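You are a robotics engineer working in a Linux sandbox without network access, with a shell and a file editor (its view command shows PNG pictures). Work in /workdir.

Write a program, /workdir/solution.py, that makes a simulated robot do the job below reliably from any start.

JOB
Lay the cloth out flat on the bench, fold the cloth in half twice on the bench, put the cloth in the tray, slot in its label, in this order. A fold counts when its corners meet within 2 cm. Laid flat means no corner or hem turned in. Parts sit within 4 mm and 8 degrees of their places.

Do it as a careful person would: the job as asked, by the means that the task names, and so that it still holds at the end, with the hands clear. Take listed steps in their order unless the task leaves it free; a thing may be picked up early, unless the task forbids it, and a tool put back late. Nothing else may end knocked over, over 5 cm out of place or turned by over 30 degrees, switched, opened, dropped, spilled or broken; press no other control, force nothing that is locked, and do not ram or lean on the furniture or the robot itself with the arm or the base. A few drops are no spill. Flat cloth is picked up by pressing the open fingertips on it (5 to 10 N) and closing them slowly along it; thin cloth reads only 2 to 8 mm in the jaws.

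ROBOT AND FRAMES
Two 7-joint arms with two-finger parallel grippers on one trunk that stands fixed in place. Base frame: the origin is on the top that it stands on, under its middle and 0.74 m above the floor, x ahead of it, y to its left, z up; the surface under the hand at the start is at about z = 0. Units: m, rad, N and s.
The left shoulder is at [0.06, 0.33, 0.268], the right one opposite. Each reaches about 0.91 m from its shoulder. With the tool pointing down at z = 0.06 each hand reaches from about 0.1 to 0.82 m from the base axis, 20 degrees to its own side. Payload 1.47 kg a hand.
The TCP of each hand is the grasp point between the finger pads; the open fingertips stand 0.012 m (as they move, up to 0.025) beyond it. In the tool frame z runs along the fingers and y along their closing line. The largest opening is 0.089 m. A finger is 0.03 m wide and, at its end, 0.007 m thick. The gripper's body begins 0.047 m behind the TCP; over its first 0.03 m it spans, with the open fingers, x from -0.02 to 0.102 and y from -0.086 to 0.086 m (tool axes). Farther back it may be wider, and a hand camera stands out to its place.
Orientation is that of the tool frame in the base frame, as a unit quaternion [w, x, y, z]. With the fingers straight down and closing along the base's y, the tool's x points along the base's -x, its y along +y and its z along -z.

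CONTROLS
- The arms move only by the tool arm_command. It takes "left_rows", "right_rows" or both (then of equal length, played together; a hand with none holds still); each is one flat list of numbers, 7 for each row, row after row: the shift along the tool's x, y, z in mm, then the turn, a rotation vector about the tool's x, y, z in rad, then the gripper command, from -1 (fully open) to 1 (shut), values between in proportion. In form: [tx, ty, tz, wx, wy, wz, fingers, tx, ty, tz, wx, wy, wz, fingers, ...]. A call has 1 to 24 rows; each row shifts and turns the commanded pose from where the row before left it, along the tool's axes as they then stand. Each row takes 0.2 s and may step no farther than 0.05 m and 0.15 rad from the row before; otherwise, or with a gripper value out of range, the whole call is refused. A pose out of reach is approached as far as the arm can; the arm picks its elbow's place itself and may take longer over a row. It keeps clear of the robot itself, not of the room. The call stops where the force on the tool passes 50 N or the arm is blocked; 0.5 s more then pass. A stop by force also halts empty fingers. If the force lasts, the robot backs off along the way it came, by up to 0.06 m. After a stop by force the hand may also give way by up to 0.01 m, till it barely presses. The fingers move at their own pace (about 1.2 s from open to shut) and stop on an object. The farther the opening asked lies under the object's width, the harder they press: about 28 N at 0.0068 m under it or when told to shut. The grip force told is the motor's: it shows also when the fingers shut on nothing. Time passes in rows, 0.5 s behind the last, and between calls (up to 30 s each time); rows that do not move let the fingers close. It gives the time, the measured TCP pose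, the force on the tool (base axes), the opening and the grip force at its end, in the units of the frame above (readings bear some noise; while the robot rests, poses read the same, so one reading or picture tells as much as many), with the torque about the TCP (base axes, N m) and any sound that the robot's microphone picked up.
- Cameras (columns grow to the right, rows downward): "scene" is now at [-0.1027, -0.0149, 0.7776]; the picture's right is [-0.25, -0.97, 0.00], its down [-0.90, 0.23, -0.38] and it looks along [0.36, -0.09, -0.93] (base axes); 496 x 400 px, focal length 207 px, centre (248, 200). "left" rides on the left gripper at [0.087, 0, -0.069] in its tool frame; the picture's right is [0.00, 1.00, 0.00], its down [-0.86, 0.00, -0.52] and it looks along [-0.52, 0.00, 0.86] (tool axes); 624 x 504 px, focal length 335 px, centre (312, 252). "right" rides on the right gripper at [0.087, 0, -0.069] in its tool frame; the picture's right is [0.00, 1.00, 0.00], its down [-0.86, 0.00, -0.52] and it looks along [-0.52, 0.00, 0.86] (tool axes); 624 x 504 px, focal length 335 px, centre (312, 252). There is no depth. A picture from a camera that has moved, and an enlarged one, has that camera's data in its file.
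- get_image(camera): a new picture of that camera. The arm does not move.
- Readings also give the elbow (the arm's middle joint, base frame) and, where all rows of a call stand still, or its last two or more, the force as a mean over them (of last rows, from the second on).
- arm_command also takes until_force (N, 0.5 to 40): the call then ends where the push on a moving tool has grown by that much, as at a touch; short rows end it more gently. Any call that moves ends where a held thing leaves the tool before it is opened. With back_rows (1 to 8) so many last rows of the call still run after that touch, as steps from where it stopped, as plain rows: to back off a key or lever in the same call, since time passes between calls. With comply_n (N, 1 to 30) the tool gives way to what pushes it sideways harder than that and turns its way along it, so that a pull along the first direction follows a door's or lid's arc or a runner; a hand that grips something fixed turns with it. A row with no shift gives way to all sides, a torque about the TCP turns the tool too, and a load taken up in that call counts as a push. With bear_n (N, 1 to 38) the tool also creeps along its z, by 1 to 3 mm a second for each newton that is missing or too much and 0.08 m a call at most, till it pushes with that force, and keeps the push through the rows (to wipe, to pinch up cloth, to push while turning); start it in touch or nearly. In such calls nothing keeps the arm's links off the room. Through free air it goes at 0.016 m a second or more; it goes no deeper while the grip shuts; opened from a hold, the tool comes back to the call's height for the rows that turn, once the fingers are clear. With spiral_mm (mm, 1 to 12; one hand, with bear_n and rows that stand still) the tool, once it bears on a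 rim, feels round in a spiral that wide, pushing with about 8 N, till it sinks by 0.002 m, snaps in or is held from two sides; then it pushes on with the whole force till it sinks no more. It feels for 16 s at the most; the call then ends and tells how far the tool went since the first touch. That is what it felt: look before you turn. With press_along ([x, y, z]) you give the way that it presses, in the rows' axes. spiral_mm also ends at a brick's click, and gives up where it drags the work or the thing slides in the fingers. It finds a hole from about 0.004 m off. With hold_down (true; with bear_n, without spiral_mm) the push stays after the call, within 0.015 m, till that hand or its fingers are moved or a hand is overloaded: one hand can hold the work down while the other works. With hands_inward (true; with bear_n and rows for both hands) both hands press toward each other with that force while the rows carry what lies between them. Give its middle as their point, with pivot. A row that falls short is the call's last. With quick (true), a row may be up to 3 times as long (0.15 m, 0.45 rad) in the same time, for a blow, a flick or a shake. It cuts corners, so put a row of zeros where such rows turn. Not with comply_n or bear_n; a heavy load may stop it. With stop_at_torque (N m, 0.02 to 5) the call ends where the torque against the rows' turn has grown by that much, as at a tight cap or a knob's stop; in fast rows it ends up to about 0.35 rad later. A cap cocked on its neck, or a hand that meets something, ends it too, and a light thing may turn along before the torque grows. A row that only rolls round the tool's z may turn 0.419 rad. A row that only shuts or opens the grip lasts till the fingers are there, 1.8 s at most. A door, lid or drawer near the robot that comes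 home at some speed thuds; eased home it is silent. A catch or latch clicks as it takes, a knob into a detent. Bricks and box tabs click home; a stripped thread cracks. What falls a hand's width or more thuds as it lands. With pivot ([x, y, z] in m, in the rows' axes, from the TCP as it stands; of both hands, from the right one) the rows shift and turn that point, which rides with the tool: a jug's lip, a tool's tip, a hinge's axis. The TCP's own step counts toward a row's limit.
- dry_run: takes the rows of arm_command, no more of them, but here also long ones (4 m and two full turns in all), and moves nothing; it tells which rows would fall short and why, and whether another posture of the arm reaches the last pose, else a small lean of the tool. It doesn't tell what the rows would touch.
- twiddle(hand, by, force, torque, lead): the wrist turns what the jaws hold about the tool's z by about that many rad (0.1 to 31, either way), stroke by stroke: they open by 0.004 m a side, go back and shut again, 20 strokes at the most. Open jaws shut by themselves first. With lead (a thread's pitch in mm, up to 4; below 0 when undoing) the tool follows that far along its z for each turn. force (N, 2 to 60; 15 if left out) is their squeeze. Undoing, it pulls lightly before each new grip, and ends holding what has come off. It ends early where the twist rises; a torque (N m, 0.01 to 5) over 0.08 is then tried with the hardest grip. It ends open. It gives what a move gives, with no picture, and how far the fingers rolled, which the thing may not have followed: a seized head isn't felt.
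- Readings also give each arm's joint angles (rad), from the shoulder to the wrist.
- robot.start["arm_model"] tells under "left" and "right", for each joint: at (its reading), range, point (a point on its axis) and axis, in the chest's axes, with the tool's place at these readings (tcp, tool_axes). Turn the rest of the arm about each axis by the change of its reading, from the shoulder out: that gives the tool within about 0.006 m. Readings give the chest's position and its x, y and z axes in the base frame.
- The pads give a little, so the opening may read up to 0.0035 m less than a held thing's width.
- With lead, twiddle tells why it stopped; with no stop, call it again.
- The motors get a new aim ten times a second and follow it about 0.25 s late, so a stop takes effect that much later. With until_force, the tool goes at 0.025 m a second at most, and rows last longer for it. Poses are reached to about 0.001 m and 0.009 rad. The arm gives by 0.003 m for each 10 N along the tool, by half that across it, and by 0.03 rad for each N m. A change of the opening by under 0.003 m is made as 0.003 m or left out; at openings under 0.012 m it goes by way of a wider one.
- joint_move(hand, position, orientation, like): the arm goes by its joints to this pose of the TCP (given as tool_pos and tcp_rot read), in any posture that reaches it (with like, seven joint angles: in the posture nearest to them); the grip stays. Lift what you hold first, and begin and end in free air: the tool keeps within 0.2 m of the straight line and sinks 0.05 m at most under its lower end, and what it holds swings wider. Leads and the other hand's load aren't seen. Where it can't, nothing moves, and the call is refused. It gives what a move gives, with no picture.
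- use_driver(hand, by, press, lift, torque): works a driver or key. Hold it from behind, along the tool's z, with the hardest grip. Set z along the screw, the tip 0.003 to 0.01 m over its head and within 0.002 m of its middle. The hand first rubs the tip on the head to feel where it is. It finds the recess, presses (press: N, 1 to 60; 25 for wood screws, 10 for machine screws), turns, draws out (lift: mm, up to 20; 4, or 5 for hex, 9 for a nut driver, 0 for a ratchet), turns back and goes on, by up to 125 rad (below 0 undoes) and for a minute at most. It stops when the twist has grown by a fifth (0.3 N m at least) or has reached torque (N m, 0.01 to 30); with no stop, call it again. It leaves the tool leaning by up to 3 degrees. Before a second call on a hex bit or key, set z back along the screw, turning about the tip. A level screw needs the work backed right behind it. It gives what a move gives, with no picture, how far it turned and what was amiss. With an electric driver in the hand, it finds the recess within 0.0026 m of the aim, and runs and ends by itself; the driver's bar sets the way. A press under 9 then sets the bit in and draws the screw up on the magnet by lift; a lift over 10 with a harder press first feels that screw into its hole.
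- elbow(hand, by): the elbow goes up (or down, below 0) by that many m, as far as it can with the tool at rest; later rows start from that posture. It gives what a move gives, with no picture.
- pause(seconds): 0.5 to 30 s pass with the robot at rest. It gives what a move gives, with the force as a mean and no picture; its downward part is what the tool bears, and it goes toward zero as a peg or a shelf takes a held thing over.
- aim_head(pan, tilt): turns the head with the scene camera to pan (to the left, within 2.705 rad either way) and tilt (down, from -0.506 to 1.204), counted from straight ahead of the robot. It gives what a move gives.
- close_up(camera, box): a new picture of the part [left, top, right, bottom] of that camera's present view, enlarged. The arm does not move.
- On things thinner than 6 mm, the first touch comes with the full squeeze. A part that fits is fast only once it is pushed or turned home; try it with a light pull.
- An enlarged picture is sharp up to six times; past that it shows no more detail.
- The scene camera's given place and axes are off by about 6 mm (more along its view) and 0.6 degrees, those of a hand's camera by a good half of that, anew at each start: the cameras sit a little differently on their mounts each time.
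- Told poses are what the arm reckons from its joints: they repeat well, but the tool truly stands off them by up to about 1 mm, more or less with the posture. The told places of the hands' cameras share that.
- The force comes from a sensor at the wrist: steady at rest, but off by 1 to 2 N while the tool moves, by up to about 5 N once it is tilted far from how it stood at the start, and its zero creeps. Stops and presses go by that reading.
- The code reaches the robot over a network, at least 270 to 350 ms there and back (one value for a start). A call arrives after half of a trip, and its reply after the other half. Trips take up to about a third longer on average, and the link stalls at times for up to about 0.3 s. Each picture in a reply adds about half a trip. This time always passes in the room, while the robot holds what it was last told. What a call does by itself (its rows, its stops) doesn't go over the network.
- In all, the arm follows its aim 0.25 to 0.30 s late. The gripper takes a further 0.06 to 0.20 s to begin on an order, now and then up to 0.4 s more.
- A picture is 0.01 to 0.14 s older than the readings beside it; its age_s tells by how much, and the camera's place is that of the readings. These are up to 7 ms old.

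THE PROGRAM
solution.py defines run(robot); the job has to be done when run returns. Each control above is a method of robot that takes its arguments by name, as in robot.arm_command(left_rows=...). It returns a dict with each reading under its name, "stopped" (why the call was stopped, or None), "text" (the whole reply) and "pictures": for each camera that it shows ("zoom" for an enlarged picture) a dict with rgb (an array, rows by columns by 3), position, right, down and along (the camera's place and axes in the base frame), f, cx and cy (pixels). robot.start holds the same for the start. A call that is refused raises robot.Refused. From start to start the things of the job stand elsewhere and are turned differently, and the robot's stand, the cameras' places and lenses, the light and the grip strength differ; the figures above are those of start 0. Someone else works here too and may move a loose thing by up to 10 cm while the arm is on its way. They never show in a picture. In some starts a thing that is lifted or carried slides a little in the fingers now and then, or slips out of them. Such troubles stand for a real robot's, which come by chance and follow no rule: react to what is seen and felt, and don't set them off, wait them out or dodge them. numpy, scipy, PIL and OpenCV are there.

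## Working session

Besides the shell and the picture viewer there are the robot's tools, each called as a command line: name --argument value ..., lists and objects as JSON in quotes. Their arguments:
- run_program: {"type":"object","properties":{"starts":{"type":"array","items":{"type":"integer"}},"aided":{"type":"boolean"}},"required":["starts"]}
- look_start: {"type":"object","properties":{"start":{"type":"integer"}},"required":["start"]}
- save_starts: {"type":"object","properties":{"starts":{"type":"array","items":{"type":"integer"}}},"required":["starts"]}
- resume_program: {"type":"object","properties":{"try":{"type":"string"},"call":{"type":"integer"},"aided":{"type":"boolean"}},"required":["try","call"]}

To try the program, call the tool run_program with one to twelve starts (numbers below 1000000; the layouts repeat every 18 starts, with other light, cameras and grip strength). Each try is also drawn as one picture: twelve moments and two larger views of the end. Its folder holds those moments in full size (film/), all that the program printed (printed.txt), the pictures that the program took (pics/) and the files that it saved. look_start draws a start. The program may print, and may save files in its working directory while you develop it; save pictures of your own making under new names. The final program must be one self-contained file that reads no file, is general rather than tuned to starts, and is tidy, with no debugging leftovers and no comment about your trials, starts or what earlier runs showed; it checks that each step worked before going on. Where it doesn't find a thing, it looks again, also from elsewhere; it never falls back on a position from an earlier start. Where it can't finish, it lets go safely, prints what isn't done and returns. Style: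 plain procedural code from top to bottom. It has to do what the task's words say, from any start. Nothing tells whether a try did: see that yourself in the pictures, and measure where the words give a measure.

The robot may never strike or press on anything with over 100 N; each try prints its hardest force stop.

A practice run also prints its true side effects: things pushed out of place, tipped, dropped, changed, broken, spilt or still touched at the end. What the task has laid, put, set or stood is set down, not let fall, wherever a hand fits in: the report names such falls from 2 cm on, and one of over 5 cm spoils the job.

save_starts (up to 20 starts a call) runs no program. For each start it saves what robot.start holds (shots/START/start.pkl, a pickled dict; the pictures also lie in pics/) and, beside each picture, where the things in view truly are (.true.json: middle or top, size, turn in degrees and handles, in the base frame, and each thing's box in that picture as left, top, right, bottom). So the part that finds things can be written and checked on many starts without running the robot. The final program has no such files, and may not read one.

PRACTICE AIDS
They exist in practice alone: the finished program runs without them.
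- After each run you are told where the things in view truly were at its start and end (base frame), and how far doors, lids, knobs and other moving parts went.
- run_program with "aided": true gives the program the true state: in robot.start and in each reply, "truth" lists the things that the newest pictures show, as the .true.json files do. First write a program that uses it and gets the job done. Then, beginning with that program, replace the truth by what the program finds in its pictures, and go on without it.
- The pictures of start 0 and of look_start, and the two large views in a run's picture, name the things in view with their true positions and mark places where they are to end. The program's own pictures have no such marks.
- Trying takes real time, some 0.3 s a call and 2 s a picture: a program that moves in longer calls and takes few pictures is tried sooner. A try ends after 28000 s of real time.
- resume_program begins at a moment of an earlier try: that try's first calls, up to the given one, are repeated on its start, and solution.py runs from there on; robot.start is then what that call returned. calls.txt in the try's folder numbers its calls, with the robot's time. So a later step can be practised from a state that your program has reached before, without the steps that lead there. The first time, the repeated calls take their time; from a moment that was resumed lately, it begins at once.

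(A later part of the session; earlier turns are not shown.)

```bash
cd /workdir/src; cat d_cloth.py
```

```text
# ---------------------------------------------------------------- handling cloth

def work_place():
    """The middle of the free bench beside the tray, where both hands reach."""
    return np.array([0.39, min(state["tray"][1] - 0.32, 0.0)])


def pair(middle, z, ahead, half, side=0.0, lean=0.0, tilt=0.0):
    """Both hands abreast, facing the heading `ahead`, their cameras turned outward by `side` degrees."""
    return {h: (at(middle + SIDE[h] * half * axes(ahead)[1], z), down(ahead + SIDE[h] * side, outward, SIDE[h] * tilt))
            for h, outward in zip(BOTH, np.broadcast_to(lean, 2))}


def with_jaws(stop, opening):
    return {hand: (*goal, opening) for hand, goal in stop.items()}


def half_apart():
    return np.linalg.norm((pose("left")[0] - pose("right")[0])[:2]) / 2


def tension():
    """How hard the cloth draws the two hands together."""
    pull = np.subtract(state["now"]["right_wrist_force"], state["now"]["left_wrist_force"]) / 2
    return pull @ unit(pose("left")[0] - pose("right")[0])


def twist(hand):
    """Torque about the fingers' breadth, which tells how unevenly the two fingertips bear."""
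    return np.dot(state["now"][hand + "_moment"], pose(hand)[1][:, 0])


def press(hands, opening, force, tries):
    """Set the hands on the cloth, and rock them till all fingertips bear alike."""
    free = {hand: twist(hand) for hand in hands}
    for hand in hands:
        touch(hand, 0.0)
    rock = dict.fromkeys(hands, 0.0)
    for _ in range(tries):
        play({h: [(pose(h)[0], pose(h)[1] @ Rotation.from_rotvec([rock[h], 0, 0]).as_matrix(), opening)] * 3
              for h in hands}, bear_n=force)
        uneven = {hand: (twist(hand) - free[hand]) / (force * opening / 2) for hand in hands}
        dbg("uneven", np.round(list(uneven.values()), 2))  #DBG
        rock = {hand: 0.009 * np.clip(share, -1, 1) * (abs(share) > 0.25) for hand, share in uneven.items()}
        if max(map(abs, uneven.values())) < 0.35:
            break


def pinch(hands, opening, force=7, tries=1, back=(0.0, 0.0, 0.0)):
    """Press the hands on the cloth and close them along it. With `back`, the finger on that side stays put."""
    press(hands, opening, force, tries)
    steps = list(np.linspace(opening, 0.012, 2 + int(opening / 0.015))) + [0.0] * 3
    play({h: [(pose(h)[0] + np.multiply(back, opening - max(w, 0.008)) / 2, pose(h)[1], w) for w in steps]
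          for h in hands}, bear_n=force)
    if max(map(width, hands)) > 0.014:
        dbg("STALL", width("left"), width("right"))  #DBG
        play({h: [(*pose(h), 0.0)] * 8 for h in hands}, bear_n=5)
    if not all(map(holds, hands)):
        raise Trouble("the cloth was not gripped")


def see_from(hand, z=0.002):
    """What a hand sees of the cloth's outline from where it stands."""
    outline = cloth_outline(snap(hand), z)[0]
    if outline is None:
        raise Trouble("the cloth was not where it had been seen")
    return outline


def reach(outline, origin, way, beside=0.015):
    """How far an outline extends along a ray."""
    local = outline - origin
    return (local[np.abs(local @ [way[1], -way[0]]) < beside] @ way).max(initial=-CLOTH)


def has_size(outline, length, breadth, slack):
    """Whether an outline is a full rectangle of about this size."""
    quad = corners(outline)
    lengths = np.sort(sides(quad))
    return (np.abs(lengths - [breadth, breadth, length, length]).max() < slack
            and area(outline) > 0.85 * lengths[:2].mean() * lengths[2:].mean())


def is_flat(outline):
    return area(outline) > 0.96 * CLOTH ** 2 and sides(corners(outline)).min() > 0.955 * CLOTH


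def is_strip(outline):
    return has_size(outline, CLOTH + 0.012, CLOTH / 2 + 0.006, 0.022)


def is_packet(outline):
    return has_size(outline, CLOTH / 2 + 0.011, CLOTH / 2 + 0.005, 0.02)


# ---------------------------------------------------------------- laying flat

def draw_open(outline):
    """Press on the edge that lies open and draw the cloth along by it, which pulls its pleats out."""
    quad = corners(outline)
    edge = heading(quad[1] - quad[2])
    grip = (quad[1] + quad[2]) / 2 - 0.025 * axes(edge)[1]
    move({"right": (at(grip, 0.12), down(-30), 0.0)}, {"right": (at(grip, 0.055), down(-30))})
    touch("right", 0.0)
    x, y = work_place()
    drag("right", [([x + 0.02, grip[1] + 0.04], -edge / 2), ([x + 0.03, grip[1] + 0.14], -edge), ([x, y + 0.12], -edge)])
    rise(["right"], 0.10)
    return see_cloth(work_place())


def far_corners(ahead):
    """Each hand looks at the far corner of the cloth on its side. Gives their middle, distance and heading."""
    u, v = axes(ahead)
    left, right = (corner(see_from(hand), u, SIDE[hand] * v) for hand in BOTH)
    dbg("far corners", mm(right), mm(left), "hands", mm(pose("right")[0]), mm(pose("left")[0]), "true", truth() and mm(truth()["own_corners"]))  #DBG
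    return (left + right) / 2, np.linalg.norm(left - right), heading(left - right) - 90


def hang(outline):
    """Pinch up the two far corners and hold the cloth taut between them. Gives where the hands stand."""
    quad = corners(outline)
    middle, length, ahead = quad[:2].mean(0), sides(quad)[0], heading(quad[1] - quad[0]) - 90
    above = pair(middle - 0.005 * axes(ahead)[0], 0.09, ahead, length / 2 - 0.024)
    move({"right": (above["right"][0] + [0, 0, 0.03], above["right"][1], 0.03)})
    move(with_jaws(above, 0.03))
    found, length, ahead = far_corners(ahead)
    if np.linalg.norm(found - middle) > 0.02:
        raise Trouble("the cloth was not where it had been seen")
    move(pair(found - 0.005 * axes(ahead)[0], 0.036, ahead, length / 2 - 0.024), step=0.02)
    pinch(BOTH, 0.03)
    middle, half = (pose("left")[0] + pose("right")[0])[:2] / 2, half_apart() + 0.0015
    top = work_place() + [0.07, 0.0]
    turned = -58 * top[1]
    move(pair(middle, 0.06, ahead, half), pair(top, 0.32, turned, half), step=0.025)
    dpull("lifted")  #DBG
    for _ in range(8):
        if not all(map(holds, BOTH)):
            raise Trouble("a corner of the cloth slipped out")
        if tension() > 1.5:
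            break
        half += 0.0015
        move(pair(top, 0.32, turned, half))
        dpull("widened")  #DBG
    return top, turned, half


def set_corners_down(middle, ahead, half):
    """Press the held corners down and open the hands outward, which smooths the corners out."""
    v = at(axes(ahead)[1], 0)
    move(pair(middle, 0.029, ahead, half - 0.004), step=0.005)
    play({h: [(*pose(h), 0.0)] * 4 for h in BOTH}, bear_n=3)
    play({h: [(pose(h)[0] + SIDE[h] * 0.011 * k * v, pose(h)[1], 0.03 * k) for k in (0.25, 0.5, 0.75, 1)]
          for h in BOTH}, bear_n=3)
    if T("SEE", 0): far_corners(ahead)  #DBG
    rise(BOTH, 0.08, 0.015)
    if T("SEE", 0): far_corners(ahead)  #DBG
    park_left()


def spread(outline):
    """Hang the cloth by two corners, so that it falls open, and lay it down at full length."""
    top, ahead, half = hang(outline)
    u = axes(ahead)[0]
    move(*[pair(top + forth * u, z, ahead, half)
           for forth, z in ((-0.15, 0.32), (-0.15, 0.28), (-0.03, 0.13), (0.05, 0.06), (0.085, 0.036))], step=0.02)
    set_corners_down(top + 0.085 * u, ahead, half)
    return see_cloth(work_place())


def lay_flat(outline):
    return draw_open(outline) if centre(outline)[1] < work_place()[1] - 0.12 else spread(outline)


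# ---------------------------------------------------------------- folding

def first_fold(outline):
    """Hang the cloth by two corners, lay its lower half down, and bring the corners onto the other two."""
    top, turned, half = hang(outline)
    u = axes(turned)[0]
    move(*[pair(top - back * u, z, turned, half) for back, z in ((0.02, 0.29), (0.185, 0.135), (0.165, 0.105))], step=0.015)
    for short in (0.07, 0.03, 0.0):
        middle, _, ahead = far_corners(turned)
        u, v = axes(ahead)
        middle, ahead = middle - (short + T("F1U", 0.005)) * u + T("F1V", -0.005) * v, ahead - T("F1A", 0.0)
        move(pair(middle, TIPS + max(0.01, 0.004 + 0.7 * short), ahead, half), step=0.012)
    dpull("over")  #DBG
    if T("SEE", 0): far_corners(turned)  #DBG
    set_corners_down(middle, ahead, half)
    return see_cloth(middle - 0.07 * u, 0.28)


def turn_strip(outline):
    """Press on the middle of the folded strip and turn it till it points ahead."""
    quad = corners(outline)
    middle, ahead = quad.mean(0), heading(quad[1] - quad[0]) - 90
    move({"right": (at(middle, 0.10), down(ahead), 0.07)}, {"right": (at(middle, 0.04), down(ahead))})
    touch("right", -0.005)
    goal = work_place() + [0.02, 0.06]
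    drag("right", [(middle + [0.02, 0], -90 - ahead), (goal, -90 - ahead)], 0.015)
    rise(["right"], 0.10)
    return see_cloth(goal, 0.28)


def grip_middle(outline, shift):
    """Pinch up a ridge across the middle of the strip. Gives where the hands stand."""
    quad = corners(outline)
    middle, ahead = quad.mean(0), heading(quad[0] - quad[3])
    u, v = axes(ahead)
    move({"right": (*pair(middle, 0.115, ahead, 0.085, 90, 12)["right"], 0.06)})
    move(with_jaws(pair(middle, 0.115, ahead, 0.055, 90, 12), 0.06))
    left, right = see_from("left", 0.005), see_from("right", 0.003)
    far, near = corner(right, u, -v), corner(right, -u, -v)
    origin = (far + near) / 2
    if np.linalg.norm(origin - quad[::3].mean(0)) > 0.025:
        raise Trouble("the cloth was not where it had been seen")
    u, v = axes(heading(far - near))
    ends = (origin + (reach(left, origin, v) - 0.016) * v + (shift + T('SL', -0.0025)) * u,
            origin - (reach(right, origin, -v) - 0.022) * v + (shift + T('SR', 0.0005)) * u)
    middle, half, ahead = np.mean(ends, 0), np.linalg.norm(ends[0] - ends[1]) / 2, heading(ends[0] - ends[1]) - 90
    move(*[with_jaws(pair(middle, z, ahead, half, 90, (4, 11)), 0.056) for z in (0.07, 0.042)], step=0.02)
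    pinch(BOTH, 0.056, 12, 4)
    half = half_apart() - 0.001
    ws = [[mm(width(h)) for h in BOTH]]  #DBG
    for _ in range(2):
        if max(map(width, BOTH)) > PROPPED:
            play({h: [(*pose(h), 0.022 * (width(h) > PROPPED))] * 4 + [(*pose(h), 0.0)] * 6 for h in BOTH}, bear_n=12)
            ws.append([mm(width(h)) for h in BOTH])  #DBG
    say("ridge", ws)  #DBG
    return middle, ahead, half


def smooth_ridge(hands):
    """Open the hands as they press, which lays the ridge between the fingers flat again."""
    play({h: [(*pose(h), w) for w in np.linspace(0.0, 0.066, 8)] for h in hands}, bear_n=10)
    set_jaws(hands, 0.066)
    rise(hands, 0.115, 0.015)


def second_fold(outline):
    """Lift the strip by its middle, so that its ends hang together, and lay it down."""
    for shift in (0.0, -0.002, 0.002):
        middle, ahead, half = grip_middle(outline, shift)
        if max(map(width, BOTH)) < PROPPED or shift > 0:
            break
        smooth_ridge(BOTH)
    move(*[pair(middle, z, ahead, half, 90, (4, 11)) for z in (0.05, 0.185)], step=0.015)
    local("hang", axes(ahead)[0])  #DBG
    if not all(map(holds, BOTH)):
        raise Trouble("the cloth slipped out")
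    u, tilt = axes(LANDING)[0], 42
    end = np.array([0.41, min(state["tray"][1] - 0.27, -0.10)])
    way, turn = end - 0.16 * u - middle, LANDING - ahead
    move(*[pair(middle + way * share, 0.185 - 0.01 * share, ahead + turn * share, half, 90, (8, 14), tilt * part)
           for share, part in ((0.2, 0.6), (0.6, 1.0), (1.0, 1.0))], step=0.015)
    move(*[pair(end - short * u, z, LANDING, half, 90, (8, 14), tilt)
           for short, z in ((0.145, 0.135), (0.06, 0.09), (0.022, 0.06), (0.0, 0.044))], step=0.012)
    play({h: [(*pose(h), 0.016)] * 3 for h in BOTH})
    move(*[pair(end + 0.025 * u, z, LANDING, half, 90, (8, 14), tilt) for z in (0.063, 0.14)], step=0.015)
    swing_to("left", *overlook("left", state["tray"][:2] + [0.03, 0], 0.25))
    swing_to("right", *overlook("right", end - 0.065 * u, 0.25))
    return see_cloth(end - 0.065 * u, 0.25)


# ---------------------------------------------------------------- into the tray

def trailing(tips, z, way, tilt):
    """The left hand over a place for its tips, its jaws closing along the heading `way`, its wrist tilted that way."""
    return {"left": (at(tips + TIPS * np.sin(np.radians(tilt)) * axes(way)[0], z), down(way - 90, 0, -tilt))}


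def fold_edge(outline):
    """The middle of the packet's folded edge, and the heading that this edge faces."""
    quad = corners(outline, LANDING)
    dbg("packet", mm(sides(quad)), "%.4f" % area(outline))  #DBG
    ahead = heading(quad[1] - quad[0]) - 90
    u = axes(ahead)[0]
    origin = quad[:2].mean(0) - 0.05 * u
    return origin + reach(outline, origin, u) * u, ahead


def put_in_tray(outline):
    """Scoop the packet up by its fold, and draw it over the rim with its end trailing."""
    seen, ahead = fold_edge(outline)
    move({"right": overlook("right", work_place() - [0.0, 0.22], 0.28)})
    park_left()
    find_tray([state["tray"][:2]])
    move(with_jaws(trailing(seen - 0.045 * axes(ahead)[0], 0.15, ahead, 0), OPEN))
    edge, ahead = fold_edge(see_from("left", 0.006))
    if np.linalg.norm(edge - seen) > 0.025:
        raise Trouble("the cloth was not where it had been seen")
    u = axes(ahead)[0]
    spot = edge - 0.001 * u
    move(*[with_jaws(trailing(spot, z, ahead, 3.5), 0.03) for z in (0.07, 0.05)], step=0.02)
    pinch(["left"], 0.03, 12, 3, at(-u, 0))
    local("scoop %.1f" % (1000 * width("left")), u)  #DBG
    facing = 90 + wrap(state["tray"][2], 90)
    move(trailing(spot - 0.02 * u, 0.05, ahead, 0),
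         *[trailing(state["tray"][:2] + forth * axes(facing)[0], z, facing, tilt) for forth, z, tilt in (
             (-0.17, 0.135, -10), (-0.03, 0.145, -15), (-0.015, 0.12, -15), (0.04, 0.08, -5), (0.067, 0.05, 0))], step=0.012)
    set_jaws(["left"], 0.026)
    rise(["left"], 0.12, 0.012)
    park_left()
    local("in tray", axes(facing)[0])  #DBG


def is_in_tray():
    """Whether the left hand sees the folded cloth lie within the tray's walls."""
    outline = cloth_outline(snap("left"), 0.02, 0.62)[0]
    if outline is None:
        return False
    offsets = (corners(outline) - state["tray"][:2]) @ np.transpose(axes(state["tray"][2]))
    dbg("in tray?", mm(offsets), mm(sides(corners(outline))), "%.4f" % area(outline))  #DBG
    return np.abs(offsets).max() < 0.11
```

```bash
cd /workdir/src; cat f_main.py; cat t_cyc.py; cat dbg.py; cat t_cloth.py; cat t_begin.py
```

```text
# ---------------------------------------------------------------- the job

def let_go():
    """Set down whatever the hands hold, open them, and lift them clear."""
    hands = [hand for hand in BOTH if holds(hand)]
    if hands:
        play(route([{h: (at(pose(h)[0], TIPS), pose(h)[1]) for h in hands}], 0.005), until_force=3)
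    for hand in BOTH:
        set_jaws([hand], max(width(hand), 0.03))
    play(route([{h: (at(pose(h)[0], max(pose(h)[0][2], 0.16)), pose(h)[1]) for h in BOTH}], 0.015))


def next_step(outline, done):
    """Take the cloth one step further from the shape that it has. Gives its new outline; None once it is in the tray."""
    if is_flat(outline):
        done[:] = STEPS[:1]
        dbgt("flat")  #DBG
        return first_fold(outline)
    if done and is_strip(outline):
        done[:] = STEPS[:2]
        lengths = sides(corners(outline))
        if lengths[0] < lengths[1]: strip("strip")  #DBG
        return turn_strip(outline) if lengths[0] > lengths[1] else second_fold(outline)
    if len(done) >= 2 and is_packet(outline):
        done[:] = STEPS[:3]
        local("packet", axes(LANDING)[0], "right")  #DBG
        put_in_tray(outline)
        return None if is_in_tray() else see_cloth(work_place())
    dbgt("not flat"); (say if done else dbg)("not flat", mm(sides(corners(outline))), "%.4f" % area(outline))  #DBG
    if T("STRICT", 1) and len(done): raise KeyError("odd shape")  #DBG
    done.clear()
    return lay_flat(outline)


def do_cloth(done):
    outline = look_round()
    for _ in range(12):
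        try:
            outline = next_step(outline, done)
        except Trouble as trouble:
            print("Trying again: %s." % trouble)
            let_go()
            find_tray([state["tray"][:2]])
            swing_to("right", *overlook("right", centre(outline), 0.33))
            outline = see_cloth(centre(outline))
        if outline is None:
            done[:] = STEPS[:4]
            return
    raise Trouble("the cloth did not take the shape that it should")


def do_label(done):
    for _ in range(8):
        try:
            card = see_card()
            if card is not None:
                slot_label(draw_label(card))
                continue
            tray = state["tray"][:2]
            label = see_label("left", [tray + shift for shift in ([-0.02, 0], [0.19, -0.03], [0, -0.27], [0.17, 0.08], [0.15, -0.2])])
            if is_seated(*label):
                dcard("end")  #DBG
                done[:] = STEPS
                return
            slot_label(regain_label(*label))
        except Trouble as trouble:
            print("Trying again: %s." % trouble)
            dcard("trouble")  #DBG
            let_go()
    raise Trouble("the label could not be slotted in")


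def begin(robot):
    state.update(robot=robot, now=dict(robot.start), opening={h: robot.start[h + "_grip_width"] for h in BOTH},
                 mount={camera: np.zeros(6) for camera in ("left", "right", "scene")}, misfit=dict.fromkeys(BOTH, 1.5))


def run(robot):
    begin(robot)
    done = []
    try:
        do_cloth(done)
        do_label(done)
    except (Trouble, robot.Refused) as trouble:
        let_go()
        print("Gave up: %s. Not done: %s." % (trouble, "; ".join(STEPS[len(done):])))

def run(robot):
    resume(robot)
    H = "left"
    outline = cloth_outline(snap("right"), 0.006)[0]
    seen, ahead = fold_edge(outline)
    C = tquad(); order = [1, 2, 3, 0] if (C.mean(0) - seen) @ axes(ahead)[1] > 0 else [0, 3, 2, 1]
    sgn = 1 if order[0] == 1 else -1
    last = [None]
    def show(tag, u):
        C = np.array(truth()["own_corners"])[order]; R = C - C.mean(0); D = np.linalg.norm(C[:, None] - C[None], axis=2)
        now = np.array([R[:, :2] @ u, sgn * R[:, :2] @ [-u[1], u[0]]])
        say("%-9s" % tag, "al", mm(now[0]), "lat", mm(now[1]), "max %.0f top %.0f" % (D.max() * 1000, truth()["top_z"] * 1000), *([] if last[0] is None else ["| d", mm((now - last[0])[0]), mm((now - last[0])[1])]))
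        last[0] = now
    move({"right": overlook("right", work_place() - [0.0, 0.22], 0.28)})
    park_left(); snap("left")
    floor, tag = 0.0, "start"
    tray, facing = state["tray"][:2], 90 + wrap(state["tray"][2], 90)
    for k in range(T("N", 3) + 1):
        move(with_jaws(trailing(seen - 0.045 * axes(ahead)[0], 0.15 + floor, ahead, 0), OPEN))
        outline = cloth_outline(snap("left"), 0.006 + floor, 0.62 if k else 0.52)[0]
        edge, ahead = fold_edge(outline)
        u, v = axes(ahead)
        show(tag, u)
        if k == T("N", 3): return
        V = T("V", [{}]); V = V[k % len(V)]
        W0, F, SV = V.get("W0", 0.04), V.get("F", 12), V.get("SV", 0.0) * sgn
        edge = edge + SV * v
        if V.get("EDGE") is None:
            hold = trailing
            spot = edge + (W0 / 2 - V.get("DEPTH", 0.028)) * u
            move(*[with_jaws(hold(spot, z + floor, ahead, V.get("T0", 3)), W0) for z in (0.07, 0.05)], step=0.02)
            pinch([H], W0, F, V.get("TRIES", 3), at(-u, 0) * V.get("BACK", 1.0))
        else:
            def hold(tips, z, way, tilt):
                return {"left": (at(tips + TIPS * np.sin(np.radians(tilt)) * axes(way)[0], z), down(way - 180, -tilt, 0))}
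            spot = edge - V["EDGE"] * u
            swing_to("left", *hold(spot, 0.12, ahead, 0)["left"])
            move(*[with_jaws(hold(spot, z + floor, ahead, 0), W0) for z in (0.07, 0.05)], step=0.02)
            pinch([H], W0, F, V.get("TRIES", 3))
        tag = "w %.1f" % (1000 * width(H))
        if T("PICS", 0): snap(H)
        tips = pose(H)[0][:2]
        move(*[hold(tips - (b - (0 if k else 0.65 * (z - 0.05))) * u, z + floor, ahead, t) for b, z, t in V.get("LIFT", ((0.008, 0.05, 0), (0.025, 0.13, 0), (0.025, 0.20, 0)))], step=0.012)
        u, v = axes(facing)
        path = V.get("LAND", ((-0.07, 0.205, 0), (-0.06, 0.15, 0), (-0.015, 0.115, 0), (0.035, 0.08, 0), (0.058, 0.05, 0)))
        move(hold(tray + SV * v + path[0][0] * u, path[0][1], facing, path[0][2]), step=0.02)
        tag += "/%.1f" % (1000 * width(H))
        if T("PICS", 0): snap(H); local(" hang", u)
        move(*[hold(tray + SV * v + f * u, z, facing, t) for f, z, t in path[1:]], step=V.get("STEP", 0.012))
        if V.get("PRESS"):
            force, opening, shift = V["PRESS"]
            play(route([{H: (at(pose(H)[0], 0.03), pose(H)[1])}], 0.003), until_force=3)
            play({H: [(pose(H)[0] + at(u, 0) * shift * s, pose(H)[1], opening * s) for s in np.linspace(0, 1, 6)]}, bear_n=force)
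            set_jaws([H], opening)
        else:
            set_jaws([H], V.get("WO", 0.026))
        if V.get("OUT"): move({H: (pose(H)[0] + at(V["OUT"] * u, 0.02), pose(H)[1])}, step=0.012)
        rise([H], 0.12, 0.012)
        floor, seen, ahead = 0.014, tray + 0.07 * u, facing
        if V.get("EDGE") is not None: swing_to("left", *trailing(seen - 0.045 * u, 0.16, ahead, 0)["left"])


def dbg(*a):
    np.set_printoptions(precision=4, suppress=True, linewidth=200)
    with open("log.txt", "a") as f: print("[%.0f]" % state["now"]["time"], *a, file=f)
def say(*a):
    dbg(*a); print(*a)
def truth(name="cloth"):
    t = state["now"].get("truth")
    if not t: return None
    for x in (t["things"] if isinstance(t, dict) else t):
        if x["name"] == name: return x
def mm(a):
    return (np.array(a) * 1000).round().astype(int).tolist()
def dbgt(tag):
    c = truth()
    if c:
        C = np.array(c["own_corners"]); D = np.linalg.norm(C[:, None] - C[None], axis=2)
        others = [(mm(t["centre"]), t["yaw"]) for t in state["now"]["truth"] if t["name"] in ("tray", "label card") and "centre" in t]
        if others != state.get("others", others): dbg("OTHERS", state["others"], "->", others)
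        state["others"] = others
        dbg("  TRUE", tag, "open %.2f top %.3f" % (c["lies_open"], c["top_z"]), mm(C), "sides", mm(sides(C)), "max %.0f" % (D.max() * 1000))
def dzoom(hand, view, point, w):
    u, v = project(view, point); h = w * 0.7
    H, W = view["rgb"].shape[:2]
    u = np.clip(u, w / 2 + 1, W - 1 - w / 2); v = np.clip(v, h / 2 + 1, H - 1 - h / 2)
    return prepare(call("close_up", camera=hand, box=[int(u - w / 2), int(v - h / 2), int(u + w / 2), int(v + h / 2)])["pictures"]["zoom"], hand)
def dhand(tag, hands=BOTH):
    n = state["now"]
    for h in hands: dbg("  ", tag, h, n[h + "_tool_pos"], "F", n[h + "_wrist_force"], "w", n[h + "_grip_width"], "q", n[h + "_joint angles"])
def rel(tag):
    C = np.array(truth()["own_corners"]); D = np.linalg.norm(C[:, None] - C[None], axis=2)
    say("%-10s" % tag, "mean", mm(C.mean(0)), "rel", mm(C - C.mean(0)), "pairs %.0f %.0f max %.0f top %.0f" % (D[0, 3] * 1000, D[1, 2] * 1000, D.max() * 1000, truth()["top_z"] * 1000))
def dpull(tag):
    l, r = pose("left")[0], pose("right")[0]; d = unit(l - r); n = state["now"]
    dbg("   %s apart %.1f pull %.1f %.1f w %.1f %.1f z %.0f %.0f" % (tag, np.linalg.norm(l - r) * 1000, -np.dot(n["left_wrist_force"], d), np.dot(n["right_wrist_force"], d), width("left") * 1000, width("right") * 1000, l[2] * 1000, r[2] * 1000))
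def strip(tag):
    if not truth(): return
    C = np.array(truth()["own_corners"]); v = unit((C[1] + C[2] - C[0] - C[3])[:2]); u = np.array([v[1], -v[0]])
    e = lambda a, b: mm([(C[a] - C[b])[:2] @ u, (C[a] - C[b])[:2] @ v])
    say("%-10s" % tag, "top-bottom (ahead, left): right", e(0, 3), "left", e(1, 2), "len", mm(sides(C)[[0, 2]]), "top %.0f" % (truth()["top_z"] * 1000))
_call = call
def call(control, **args):
    reply = _call(control, **args)
    if state.get("trace") is not None and control == "arm_command":
        o, u, v = state["trace"]; out = []
        for h in BOTH:
            p, r = pose(h); n = state["now"]
            out.append("%s u %.1f v %.1f z %.1f roll %.0f yaw %.0f Fu %.1f Fv %.1f Fz %.1f w %.1f" % (h[0], (p[:2] - o) @ u * 1000, (p[:2] - o) @ v * 1000, p[2] * 1000, r[:2, 2] @ u * 1000, r[:2, 0] @ u * 1000,
                       np.dot(n[h + "_wrist_force"][:2], u), np.dot(n[h + "_wrist_force"][:2], v), n[h + "_wrist_force"][2], width(h) * 1000))
        dbg(" | ".join(out))
    return reply
def dry(*stops):
    rows = {}
    for hand in stops[0]:
        place, turn = pose(hand); rows[hand + "_rows"] = []
        for stop in stops:
            p, r = stop[hand][:2]
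            rows[hand + "_rows"] += [*(turn.T @ (p - place) * 1000), *Rotation.from_matrix(turn.T @ r).as_rotvec(), float(np.clip(1 - 2 * state["opening"][hand] / OPEN, -1, 1))]
            place, turn = p, r
    return state["robot"].dry_run(**{k: [float(x) for x in r] for k, r in rows.items()})["text"]
def local(tag, u, cam="left"):
    if not state["robot"].start.get("truth"): return
    if cam != "right": snap(cam)
    if not truth(): return say(tag, "cloth not in view")
    C = np.array(truth()["own_corners"]); D = np.linalg.norm(C[:, None] - C[None], axis=2); R = C - C.mean(0)
    say("%-8s" % tag, "along", mm(R[:, :2] @ u), "lat", mm(R[:, :2] @ [-u[1], u[0]]), "z", mm(R[:, 2]), "rot %.0f max %.0f top %.0f" % ((R[0] - R[1] + R[3] - R[2])[:2] @ [-u[1], u[0]] * 500, D.max() * 1000, truth()["top_z"] * 1000))
def T(name, default):
    return globals().get("PAR", {}).get(name, default)
def dcard(tag):
    n = state["now"]; p, r = pose("left")
    if state["robot"].start.get("truth"): snap("left")
    c = truth("label card")
    dbg(tag, "w %.1f" % (width("left") * 1000), "tcp", (p * 1000).round(1), "elbow", mm(n["left_elbow"]), "" if not c else ("card", mm(c["centre"]), "in tool", mm(r.T @ (c["centre"] - p)), c["yaw"], c["tilt"], mm(c["foot_top_z"])))
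    if c and tag == "end": say("card", mm(c["centre"]), c["yaw"], c["tilt"])
def dlabel(label):
    c = truth("label card")
    if c: dbg("label err", mm(label[0] - 0.011 * label[1][:, 1] - c["centre"]), "yaw %.0f/%.0f" % (heading(label[1][:, 0]), c["yaw"]), "tilt %.0f/%.0f" % (np.degrees(np.arccos(label[1][2, 2])), c["tilt"]))

def run(robot):
    begin(robot)
    do_cloth([])


def resume(robot):
    begin(robot)
    for h in BOTH:
        if robot.start[h + "_finger_force"] > 0.8: state["opening"][h] = 0.0
    y = 0.41 if truth("bench")["top"][1] > 0 else 0.01
    state["tray"] = np.array([0.38, y, 0.0])

def tquad():
    return np.array(truth()["own_corners"])[:, :2]
```

```bash
cd /workdir/src; cat b_see.py c_find.py
```

```text
# ---------------------------------------------------------------- pictures

def prepare(picture, camera):
    """A picture with its colours as floats and its camera's axes as the columns of a matrix."""
    return {"camera": camera, "rgb": np.asarray(picture["rgb"], np.float32), "f": picture["f"],
            "centre": np.array([picture["cx"], picture["cy"]], float), "eye": np.array(picture["position"], float),
            "frame": np.array([picture["right"], picture["down"], picture["along"]], float).T}


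def snap(camera):
    view = prepare(call("get_image", camera=camera)["pictures"][camera], camera)
    if camera in BOTH and width(camera) > OPEN - 0.0005 and state["misfit"][camera] > 0.35:
        calibrate(view)
    return view


def mounted(view):
    """Place and axes of a view's camera, with what is known of its mount's error."""
    error = state["mount"][view["camera"]]
    return view["eye"] + view["frame"] @ error[:3], view["frame"] @ Rotation.from_rotvec(error[3:]).as_matrix()


def project(view, points):
    eye, frame = mounted(view)
    local = (np.asarray(points, float) - eye) @ frame
    return view["centre"] + view["f"] * local[..., :2] / np.maximum(local[..., 2:], 1e-3)


def on_plane(view, pixels, z):
    eye, frame = mounted(view)
    slope = (np.asarray(pixels, float) - view["centre"]) / view["f"]
    ray = slope @ frame[:, :2].T + frame[:, 2]
    return (eye + ray * (z - eye[2]) / np.minimum(ray[..., 2:], -1e-3))[..., :2]


def sample(image, pixels):
    return ndimage.map_coordinates(image, [pixels[..., 1], pixels[..., 0]], order=1, mode="nearest")


def calibrate(view):
    """Find how a hand's camera truly sits on its mount, from the outline of the open fingers."""
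    hand = view["camera"]
    grey = cv2.GaussianBlur(cv2.resize(view["rgb"][..., 0], None, fx=3, fy=3, interpolation=cv2.INTER_CUBIC), (0, 0), 1.5)
    window, white = np.ones((19, 19), np.uint8), np.percentile(grey, 80)
    light, dark = cv2.dilate(grey, window), cv2.erode(grey, window)
    finger = np.where((light > 0.4 * white) & (dark < 0.3 * white), grey < (light + dark) / 2, grey < 0.3 * white)
    inside, outside = (cv2.distanceTransform(m.astype(np.uint8), cv2.DIST_L2, 0) for m in (finger, ~finger))
    distance = cv2.GaussianBlur(np.where(finger, 0.5 - inside, outside - 0.5), (0, 0), 0.8)
    edges = np.concatenate([np.linspace(*edge) for edge in FINGER_EDGES]) / 1000
    edges = np.r_[edges, edges * [1, -1, 1]]
    in_tool = dict(view, eye=CAMERA_PLACE, frame=CAMERA_AXES)
    spread, before = np.array([0.004] * 3 + [0.002, 0.003, 0.006]), state["mount"][hand]

    def miss(error):
        state["mount"][hand] = error
        return np.r_[sample(distance, 3 * project(in_tool, edges) + 1), 0.75 * error / spread]

    fit = least_squares(miss, before, x_scale=spread, loss="soft_l1")
    misfit = float(np.sqrt(np.mean(fit.fun[:-6] ** 2)))
    state["mount"][hand] = fit.x if misfit < state["misfit"][hand] else before
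    state["misfit"][hand] = min(misfit, state["misfit"][hand])
    dbg("calibrate", hand, (fit.x * 1000).round(1), "%.2f" % misfit)  #DBG


def tint(view, other):
    """How much redder each pixel is than the pale bench: log of red over green (1) or over blue (2)."""
    colour = cv2.GaussianBlur(view["rgb"], (0, 0), 0.7) + 4
    ratio = np.log(colour[..., 0] / colour[..., other])
    return ratio - np.median(ratio[colour[..., 1] >= np.percentile(colour[..., 1], 75)])


def rims(mask):
    return [rim[:, 0] for rim in cv2.findContours(mask.astype(np.uint8), cv2.RETR_EXTERNAL, cv2.CHAIN_APPROX_NONE)[0]]


def is_whole(view, rim):
    return rim.min() > 2 and (rim.max(0) < np.array(view["rgb"].shape[1::-1]) - 3).all()


def cloth_outline(view, z=0.002, level=0.52):
    """Outline of the cloth at height z, and whether the picture holds all of it; None if there is none."""
    red = tint(view, 1)
    pixels = np.dstack(np.indices(red.shape)[::-1])
    red[np.linalg.norm(on_plane(view, pixels, z), axis=2) > ROOM] = 0
    count, labels = cv2.connectedComponents((red > level).astype(np.uint8))
    votes = np.bincount(labels[red > 0.68], minlength=count)
    if votes.max() < 40 or area(on_plane(view, rims(labels == votes.argmax())[0], z)) < 0.004:
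        return None, False
    rim = np.concatenate(rims((votes > 0.2 * votes.max())[labels]))
    return on_plane(view, rim, z), is_whole(view, rim)


def corner(outline, u, v):
    """The corner of an outline that points along u + v."""
    a, b = outline @ u, outline @ v
    tip = np.argmax(a + b)
    near = np.hypot(a - a[tip], b - b[tip]) < 0.018
    return a[near].max() * u + b[near].max() * v


def corners(outline, ahead=0.0):
    """Far right, far left, near left and near right corner, with far about the heading `ahead`."""
    angle = cv2.minAreaRect((outline * 1000).astype(np.float32))[2]
    u, v = axes(ahead + wrap(angle - ahead, 90))
    return np.array([corner(outline, u * s, v * t) for s, t in ((1, -1), (1, 1), (-1, 1), (-1, -1))])


def sides(quad):
    """Lengths of the far, left, near and right side."""
    return np.linalg.norm(np.roll(quad, -1, 0) - quad, axis=1)


def centre(outline):
    return (outline.min(0) + outline.max(0)) / 2


def area(outline):
    return cv2.contourArea((outline * 1000).astype(np.float32)) / 1e6


def off_outline(view, rim, boxes, spot):
    """Distance in pixels of each point of a rim from the outline of boxes that stand at (x, y, heading)."""
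    u, v = axes(spot[2])
    gaps = []
    for along, across, heights in boxes:
        tips = project(view, [at(spot[:2] + a * u + b * v, z) for a in along for b in across for z in heights])
        planes = ConvexHull(tips).equations
        gaps.append((rim @ planes[:, :2].T + planes[:, 2]).max(1))
    return np.min(gaps, 0) + 0.5


def find_wooden(view, boxes, turns, near=(0.4, 0.0), within=0.7):
    """Where a wooden thing of this shape stands in a view, as (x, y, heading); None if it is not seen."""
    along, across, heights = boxes[0]
    size, best = np.sort([np.ptp(along), np.ptp(across)]), (0.55, None)
    bridge = np.ones((2 * int(0.005 * view["f"] / view["eye"][2]) + 1,) * 2, np.uint8)
    brown = tint(view, 2)
    masks = [cv2.morphologyEx((brown > level).astype(np.uint8), cv2.MORPH_CLOSE, bridge) for level in (0.18, 0.25, 0.35, 0.45)]
    for rim in [rim for mask in masks for rim in rims(mask)]:
        middle, extent, angle = cv2.minAreaRect((on_plane(view, rim, heights[1]) * 1000).astype(np.float32))
        middle, unlike = np.divide(middle, 1000), np.abs(np.sort(extent) / 1000 - 1.1 * size) > 0.12 * size + 0.008
        if unlike.any() or not is_whole(view, rim) or np.linalg.norm(middle - near) > within:
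            continue
        for quarter in range(turns):
            guess = [*middle, angle + 90 * quarter]
            fit = least_squares(lambda spot: off_outline(view, rim, boxes, spot), guess, loss="cauchy",
                                x_scale=[0.001, 0.001, 1.0])
            score = np.mean(np.abs(fit.fun) < 1.2 + 0.0006 * view["f"] / view["eye"][2])
            if score > best[0]:
                best = score, fit.x
    dbg("find", view["camera"], len(boxes), "%.2f" % best[0], best[1])  #DBG
    return best[1]


def find_card(view, near):
    """The bright top edge of the card in its stand, as (x, y, heading); None if it is not seen."""
    stand = find_wooden(view, STAND, 2, near, 0.15)
    if stand is None:
        return None
    u, v = axes(stand[2])
    across, along = np.arange(-0.008, 0.008, 0.0003), np.arange(-0.055, 0.055, 0.0003)
    light = sample(view["rgb"][..., 2], project(view, [[at(stand[:2] + a * u + b * v, CARD_TOP) for b in along] for a in across]))
    row = light.mean(1).argmax()
    line = light[max(row - 5, 0):row + 6].max(0)
    dim, bright = np.percentile(line, [10, 70])
    ends = along[line >= (dim + bright) / 2][[0, -1]]
    dbg("card edge %.1f %.2f" % (np.ptp(ends) * 1000, bright / dim))  #DBG
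    if abs(np.ptp(ends) - CARD) > 0.005 or bright < 1.3 * dim:
        return None
    return np.r_[stand[:2] + across[row] * u + ends.mean() * v, wrap(stand[2], 180)]


def ink(view):
    """How much darker each pixel is than pale paper close about it."""
    size = 2 * int(0.002 * view["f"] / view["eye"][2]) + 3
    colour = cv2.GaussianBlur(view["rgb"], (0, 0), size / 12)
    paper = cv2.morphologyEx(colour, cv2.MORPH_CLOSE, np.ones((size, size), np.uint8)) + 4
    return (1 - (colour[..., 1] + 4) / paper[..., 1]) * (paper[..., 1] > 0.7 * paper[..., 0]) * (paper[..., 1] > 35)


def print_sized(view, rim):
    """Whether a rim has about the size of the border that is printed on the label."""
    short, long = np.sort(cv2.minAreaRect((on_plane(view, rim, 0.02) * 1000).astype(np.float32))[1])
    return 60 < long < 110 and 6 < short < 45


def off_border(view, rim, spot):
    """Distance in mm of a rim from the inside of the label's printed border, at (x, y, z, heading, pitch, roll)."""
    eye, frame = mounted(view)
    turn = Rotation.from_euler("ZXY", spot[3:], degrees=True).as_matrix()
    rays, source = np.c_[(rim - view["centre"]) / view["f"], np.ones(len(rim))] @ frame.T @ turn, (eye - spot[:3]) @ turn
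    beyond = np.abs(source - rays * source[2] / rays[:, 2:])[:, :2] - BORDER + 0.002
    return 1000 * (np.linalg.norm(np.maximum(beyond, 0), axis=1) + np.minimum(beyond.max(1), 0) - 0.002)


def foot_shows(view, head, turn):
    """How well the edges in a picture fit a foot below the label's head."""
    def contrast(inner, outer):
        pixels = project(view, head + np.array([np.linspace(*inner, 15), np.linspace(*outer, 15)]) / 1000 @ turn.T[:2])
        return np.mean([np.median(np.abs(np.diff(np.log(sample(view["rgb"][..., k], pixels) + 4), axis=0))) for k in range(3)])

    return np.median([contrast(((-28, -36), (28, -36)), ((-28, -39), (28, -39)))] + [
        contrast(((30.5 * s, -19), (30.5 * s, -34)), ((33.5 * s, -19), (33.5 * s, -34))) for s in (1, -1)]) - contrast(
        ((-28, -14.2), (28, -14.2)), ((-28, -17), (28, -17)))


def read_label(view):
    """The middle of the label's head and its axes (along, up, out), from an enlarged picture; or None."""
    best = 0.3, None
    for level in (0.15, 0.25):
        found, nesting = cv2.findContours((ink(view) > level).astype(np.uint8), cv2.RETR_CCOMP, cv2.CHAIN_APPROX_NONE)
        for rim in [r[::3, 0] for k, r in enumerate(found) if nesting[0, k, 3] >= 0 and print_sized(view, r[:, 0])]:
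            middle, extent, angle = cv2.minAreaRect((on_plane(view, rim, 0.02) * 1000).astype(np.float32))
            for pitch in (-60, -20, 20, 60):
                guess = [*np.divide(middle, 1000), 0.02, angle + 90 * (extent[0] < extent[1]), pitch, 0.0]
                fit = least_squares(lambda spot: off_border(view, rim, spot), guess, loss="cauchy", f_scale=0.3,
                                    x_scale=[0.001] * 3 + [1.0] * 3)
                if np.abs(fit.fun).mean() < best[0] and -0.01 < fit.x[2] < 0.1:
                    best = np.abs(fit.fun).mean(), fit.x
    if best[1] is None:
        return None
    head, turn = best[1][:3], Rotation.from_euler("ZXY", best[1][3:], degrees=True).as_matrix()
    dbg("label %.2f" % best[0], mm(head), best[1][3:].round(), np.round([foot_shows(view, head, turn * [s, s, 1]) for s in (1, -1)], 2))  #DBG
    return head, max((turn, turn * [-1, -1, 1]), key=lambda way: foot_shows(view, head, way))


def find_label(hand):
    """Look closely where a hand's view looks most like print. Gives the label's head and axes, or None."""
    view = snap(hand)
    density, box = cv2.GaussianBlur(np.clip(ink(view), 0.05, 0.25), (0, 0), 11)[:400], np.array([220, 180])
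    for _ in range(3):
        peak = cv2.minMaxLoc(density)[3]
        start = np.clip(peak - box // 2, 0, view["rgb"].shape[1::-1] - box - 1)
        zoom = call("close_up", camera=hand, box=[*start.tolist(), *(start + box).tolist()])["pictures"]["zoom"]
        label = read_label(prepare(zoom, hand))
        if label is not None:
            return label
        cv2.circle(density, peak, 45, 0.0, -1)
    return None


def overlook(hand, point, z, side=0.0):
    """A pose at height z, within easy reach, from which the hand's camera has this point in free view."""
    base = shoulder(hand)[:2]
    out = point[:2] + axes(side)[0] * (0.42 * z - 0.058) - base
    return at(base + unit(out) * np.clip(np.linalg.norm(out), 0.33, 0.62), z), down(side)


# ---------------------------------------------------------------- finding things

def park_left():
    """The left hand waits over the tray, out of the right hand's way."""
    move({"left": (*overlook("left", state["tray"][:2] + [0.03, 0], 0.25), OPEN)})


def find_tray(guesses):
    """Look down on the tray from the left hand, over each guess in turn and then over the places around."""
    around = [guesses[0] + shift for shift in ([0.0, 0.1], [0.0, -0.1], [-0.1, 0.0], [0.1, 0.0])]
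    for point in guesses + around:
        swing_to("left", *overlook("left", point + [0.03, 0], 0.25))
        tray = find_wooden(snap("left"), TRAY, 4)
        if tray is not None:
            state["tray"] = tray
            return
    raise Trouble("the tray was not found")


def see_cloth(guess, z=0.33):
    """The whole outline of the cloth, seen from the right hand, which looks around if it has to."""
    others = [guess + shift for shift in ([0, -0.2], [0.15, 0], [-0.15, -0.3], [0, 0.2])]
    for _ in range(8):
        move({"right": (*overlook("right", guess, z), OPEN)})
        outline, whole = cloth_outline(snap("right"))
        if outline is None:
            guess, z = others.pop(0) if others else guess, 0.33
        elif whole and np.linalg.norm(centre(outline) - guess) < 0.06:
            dbg("seen", mm(corners(outline)), mm(sides(corners(outline))), "%.4f" % area(outline))  #DBG
            return outline
        else:
            guess, z = centre(outline), z if whole else min(z + 0.05, 0.38)
    raise Trouble("the cloth was not found")


def look_round():
    """Find the tray and the cloth, beginning with what the first pictures show. Gives the cloth's outline."""
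    views = {camera: prepare(picture, camera) for camera, picture in state["robot"].start["pictures"].items()}
    tray = find_wooden(views["scene"], TRAY, 4)
    find_tray(([] if tray is None else [tray[:2]]) + [pose("left")[0][:2]])
    seen = [cloth_outline(views[camera])[0] for camera in ("scene", "right")]
    guess = centre(np.concatenate([outline for outline in seen if outline is not None] or [[pose("right")[0][:2]]]))
    swing_to("right", *overlook("right", guess, 0.33))
    return see_cloth(guess)
```

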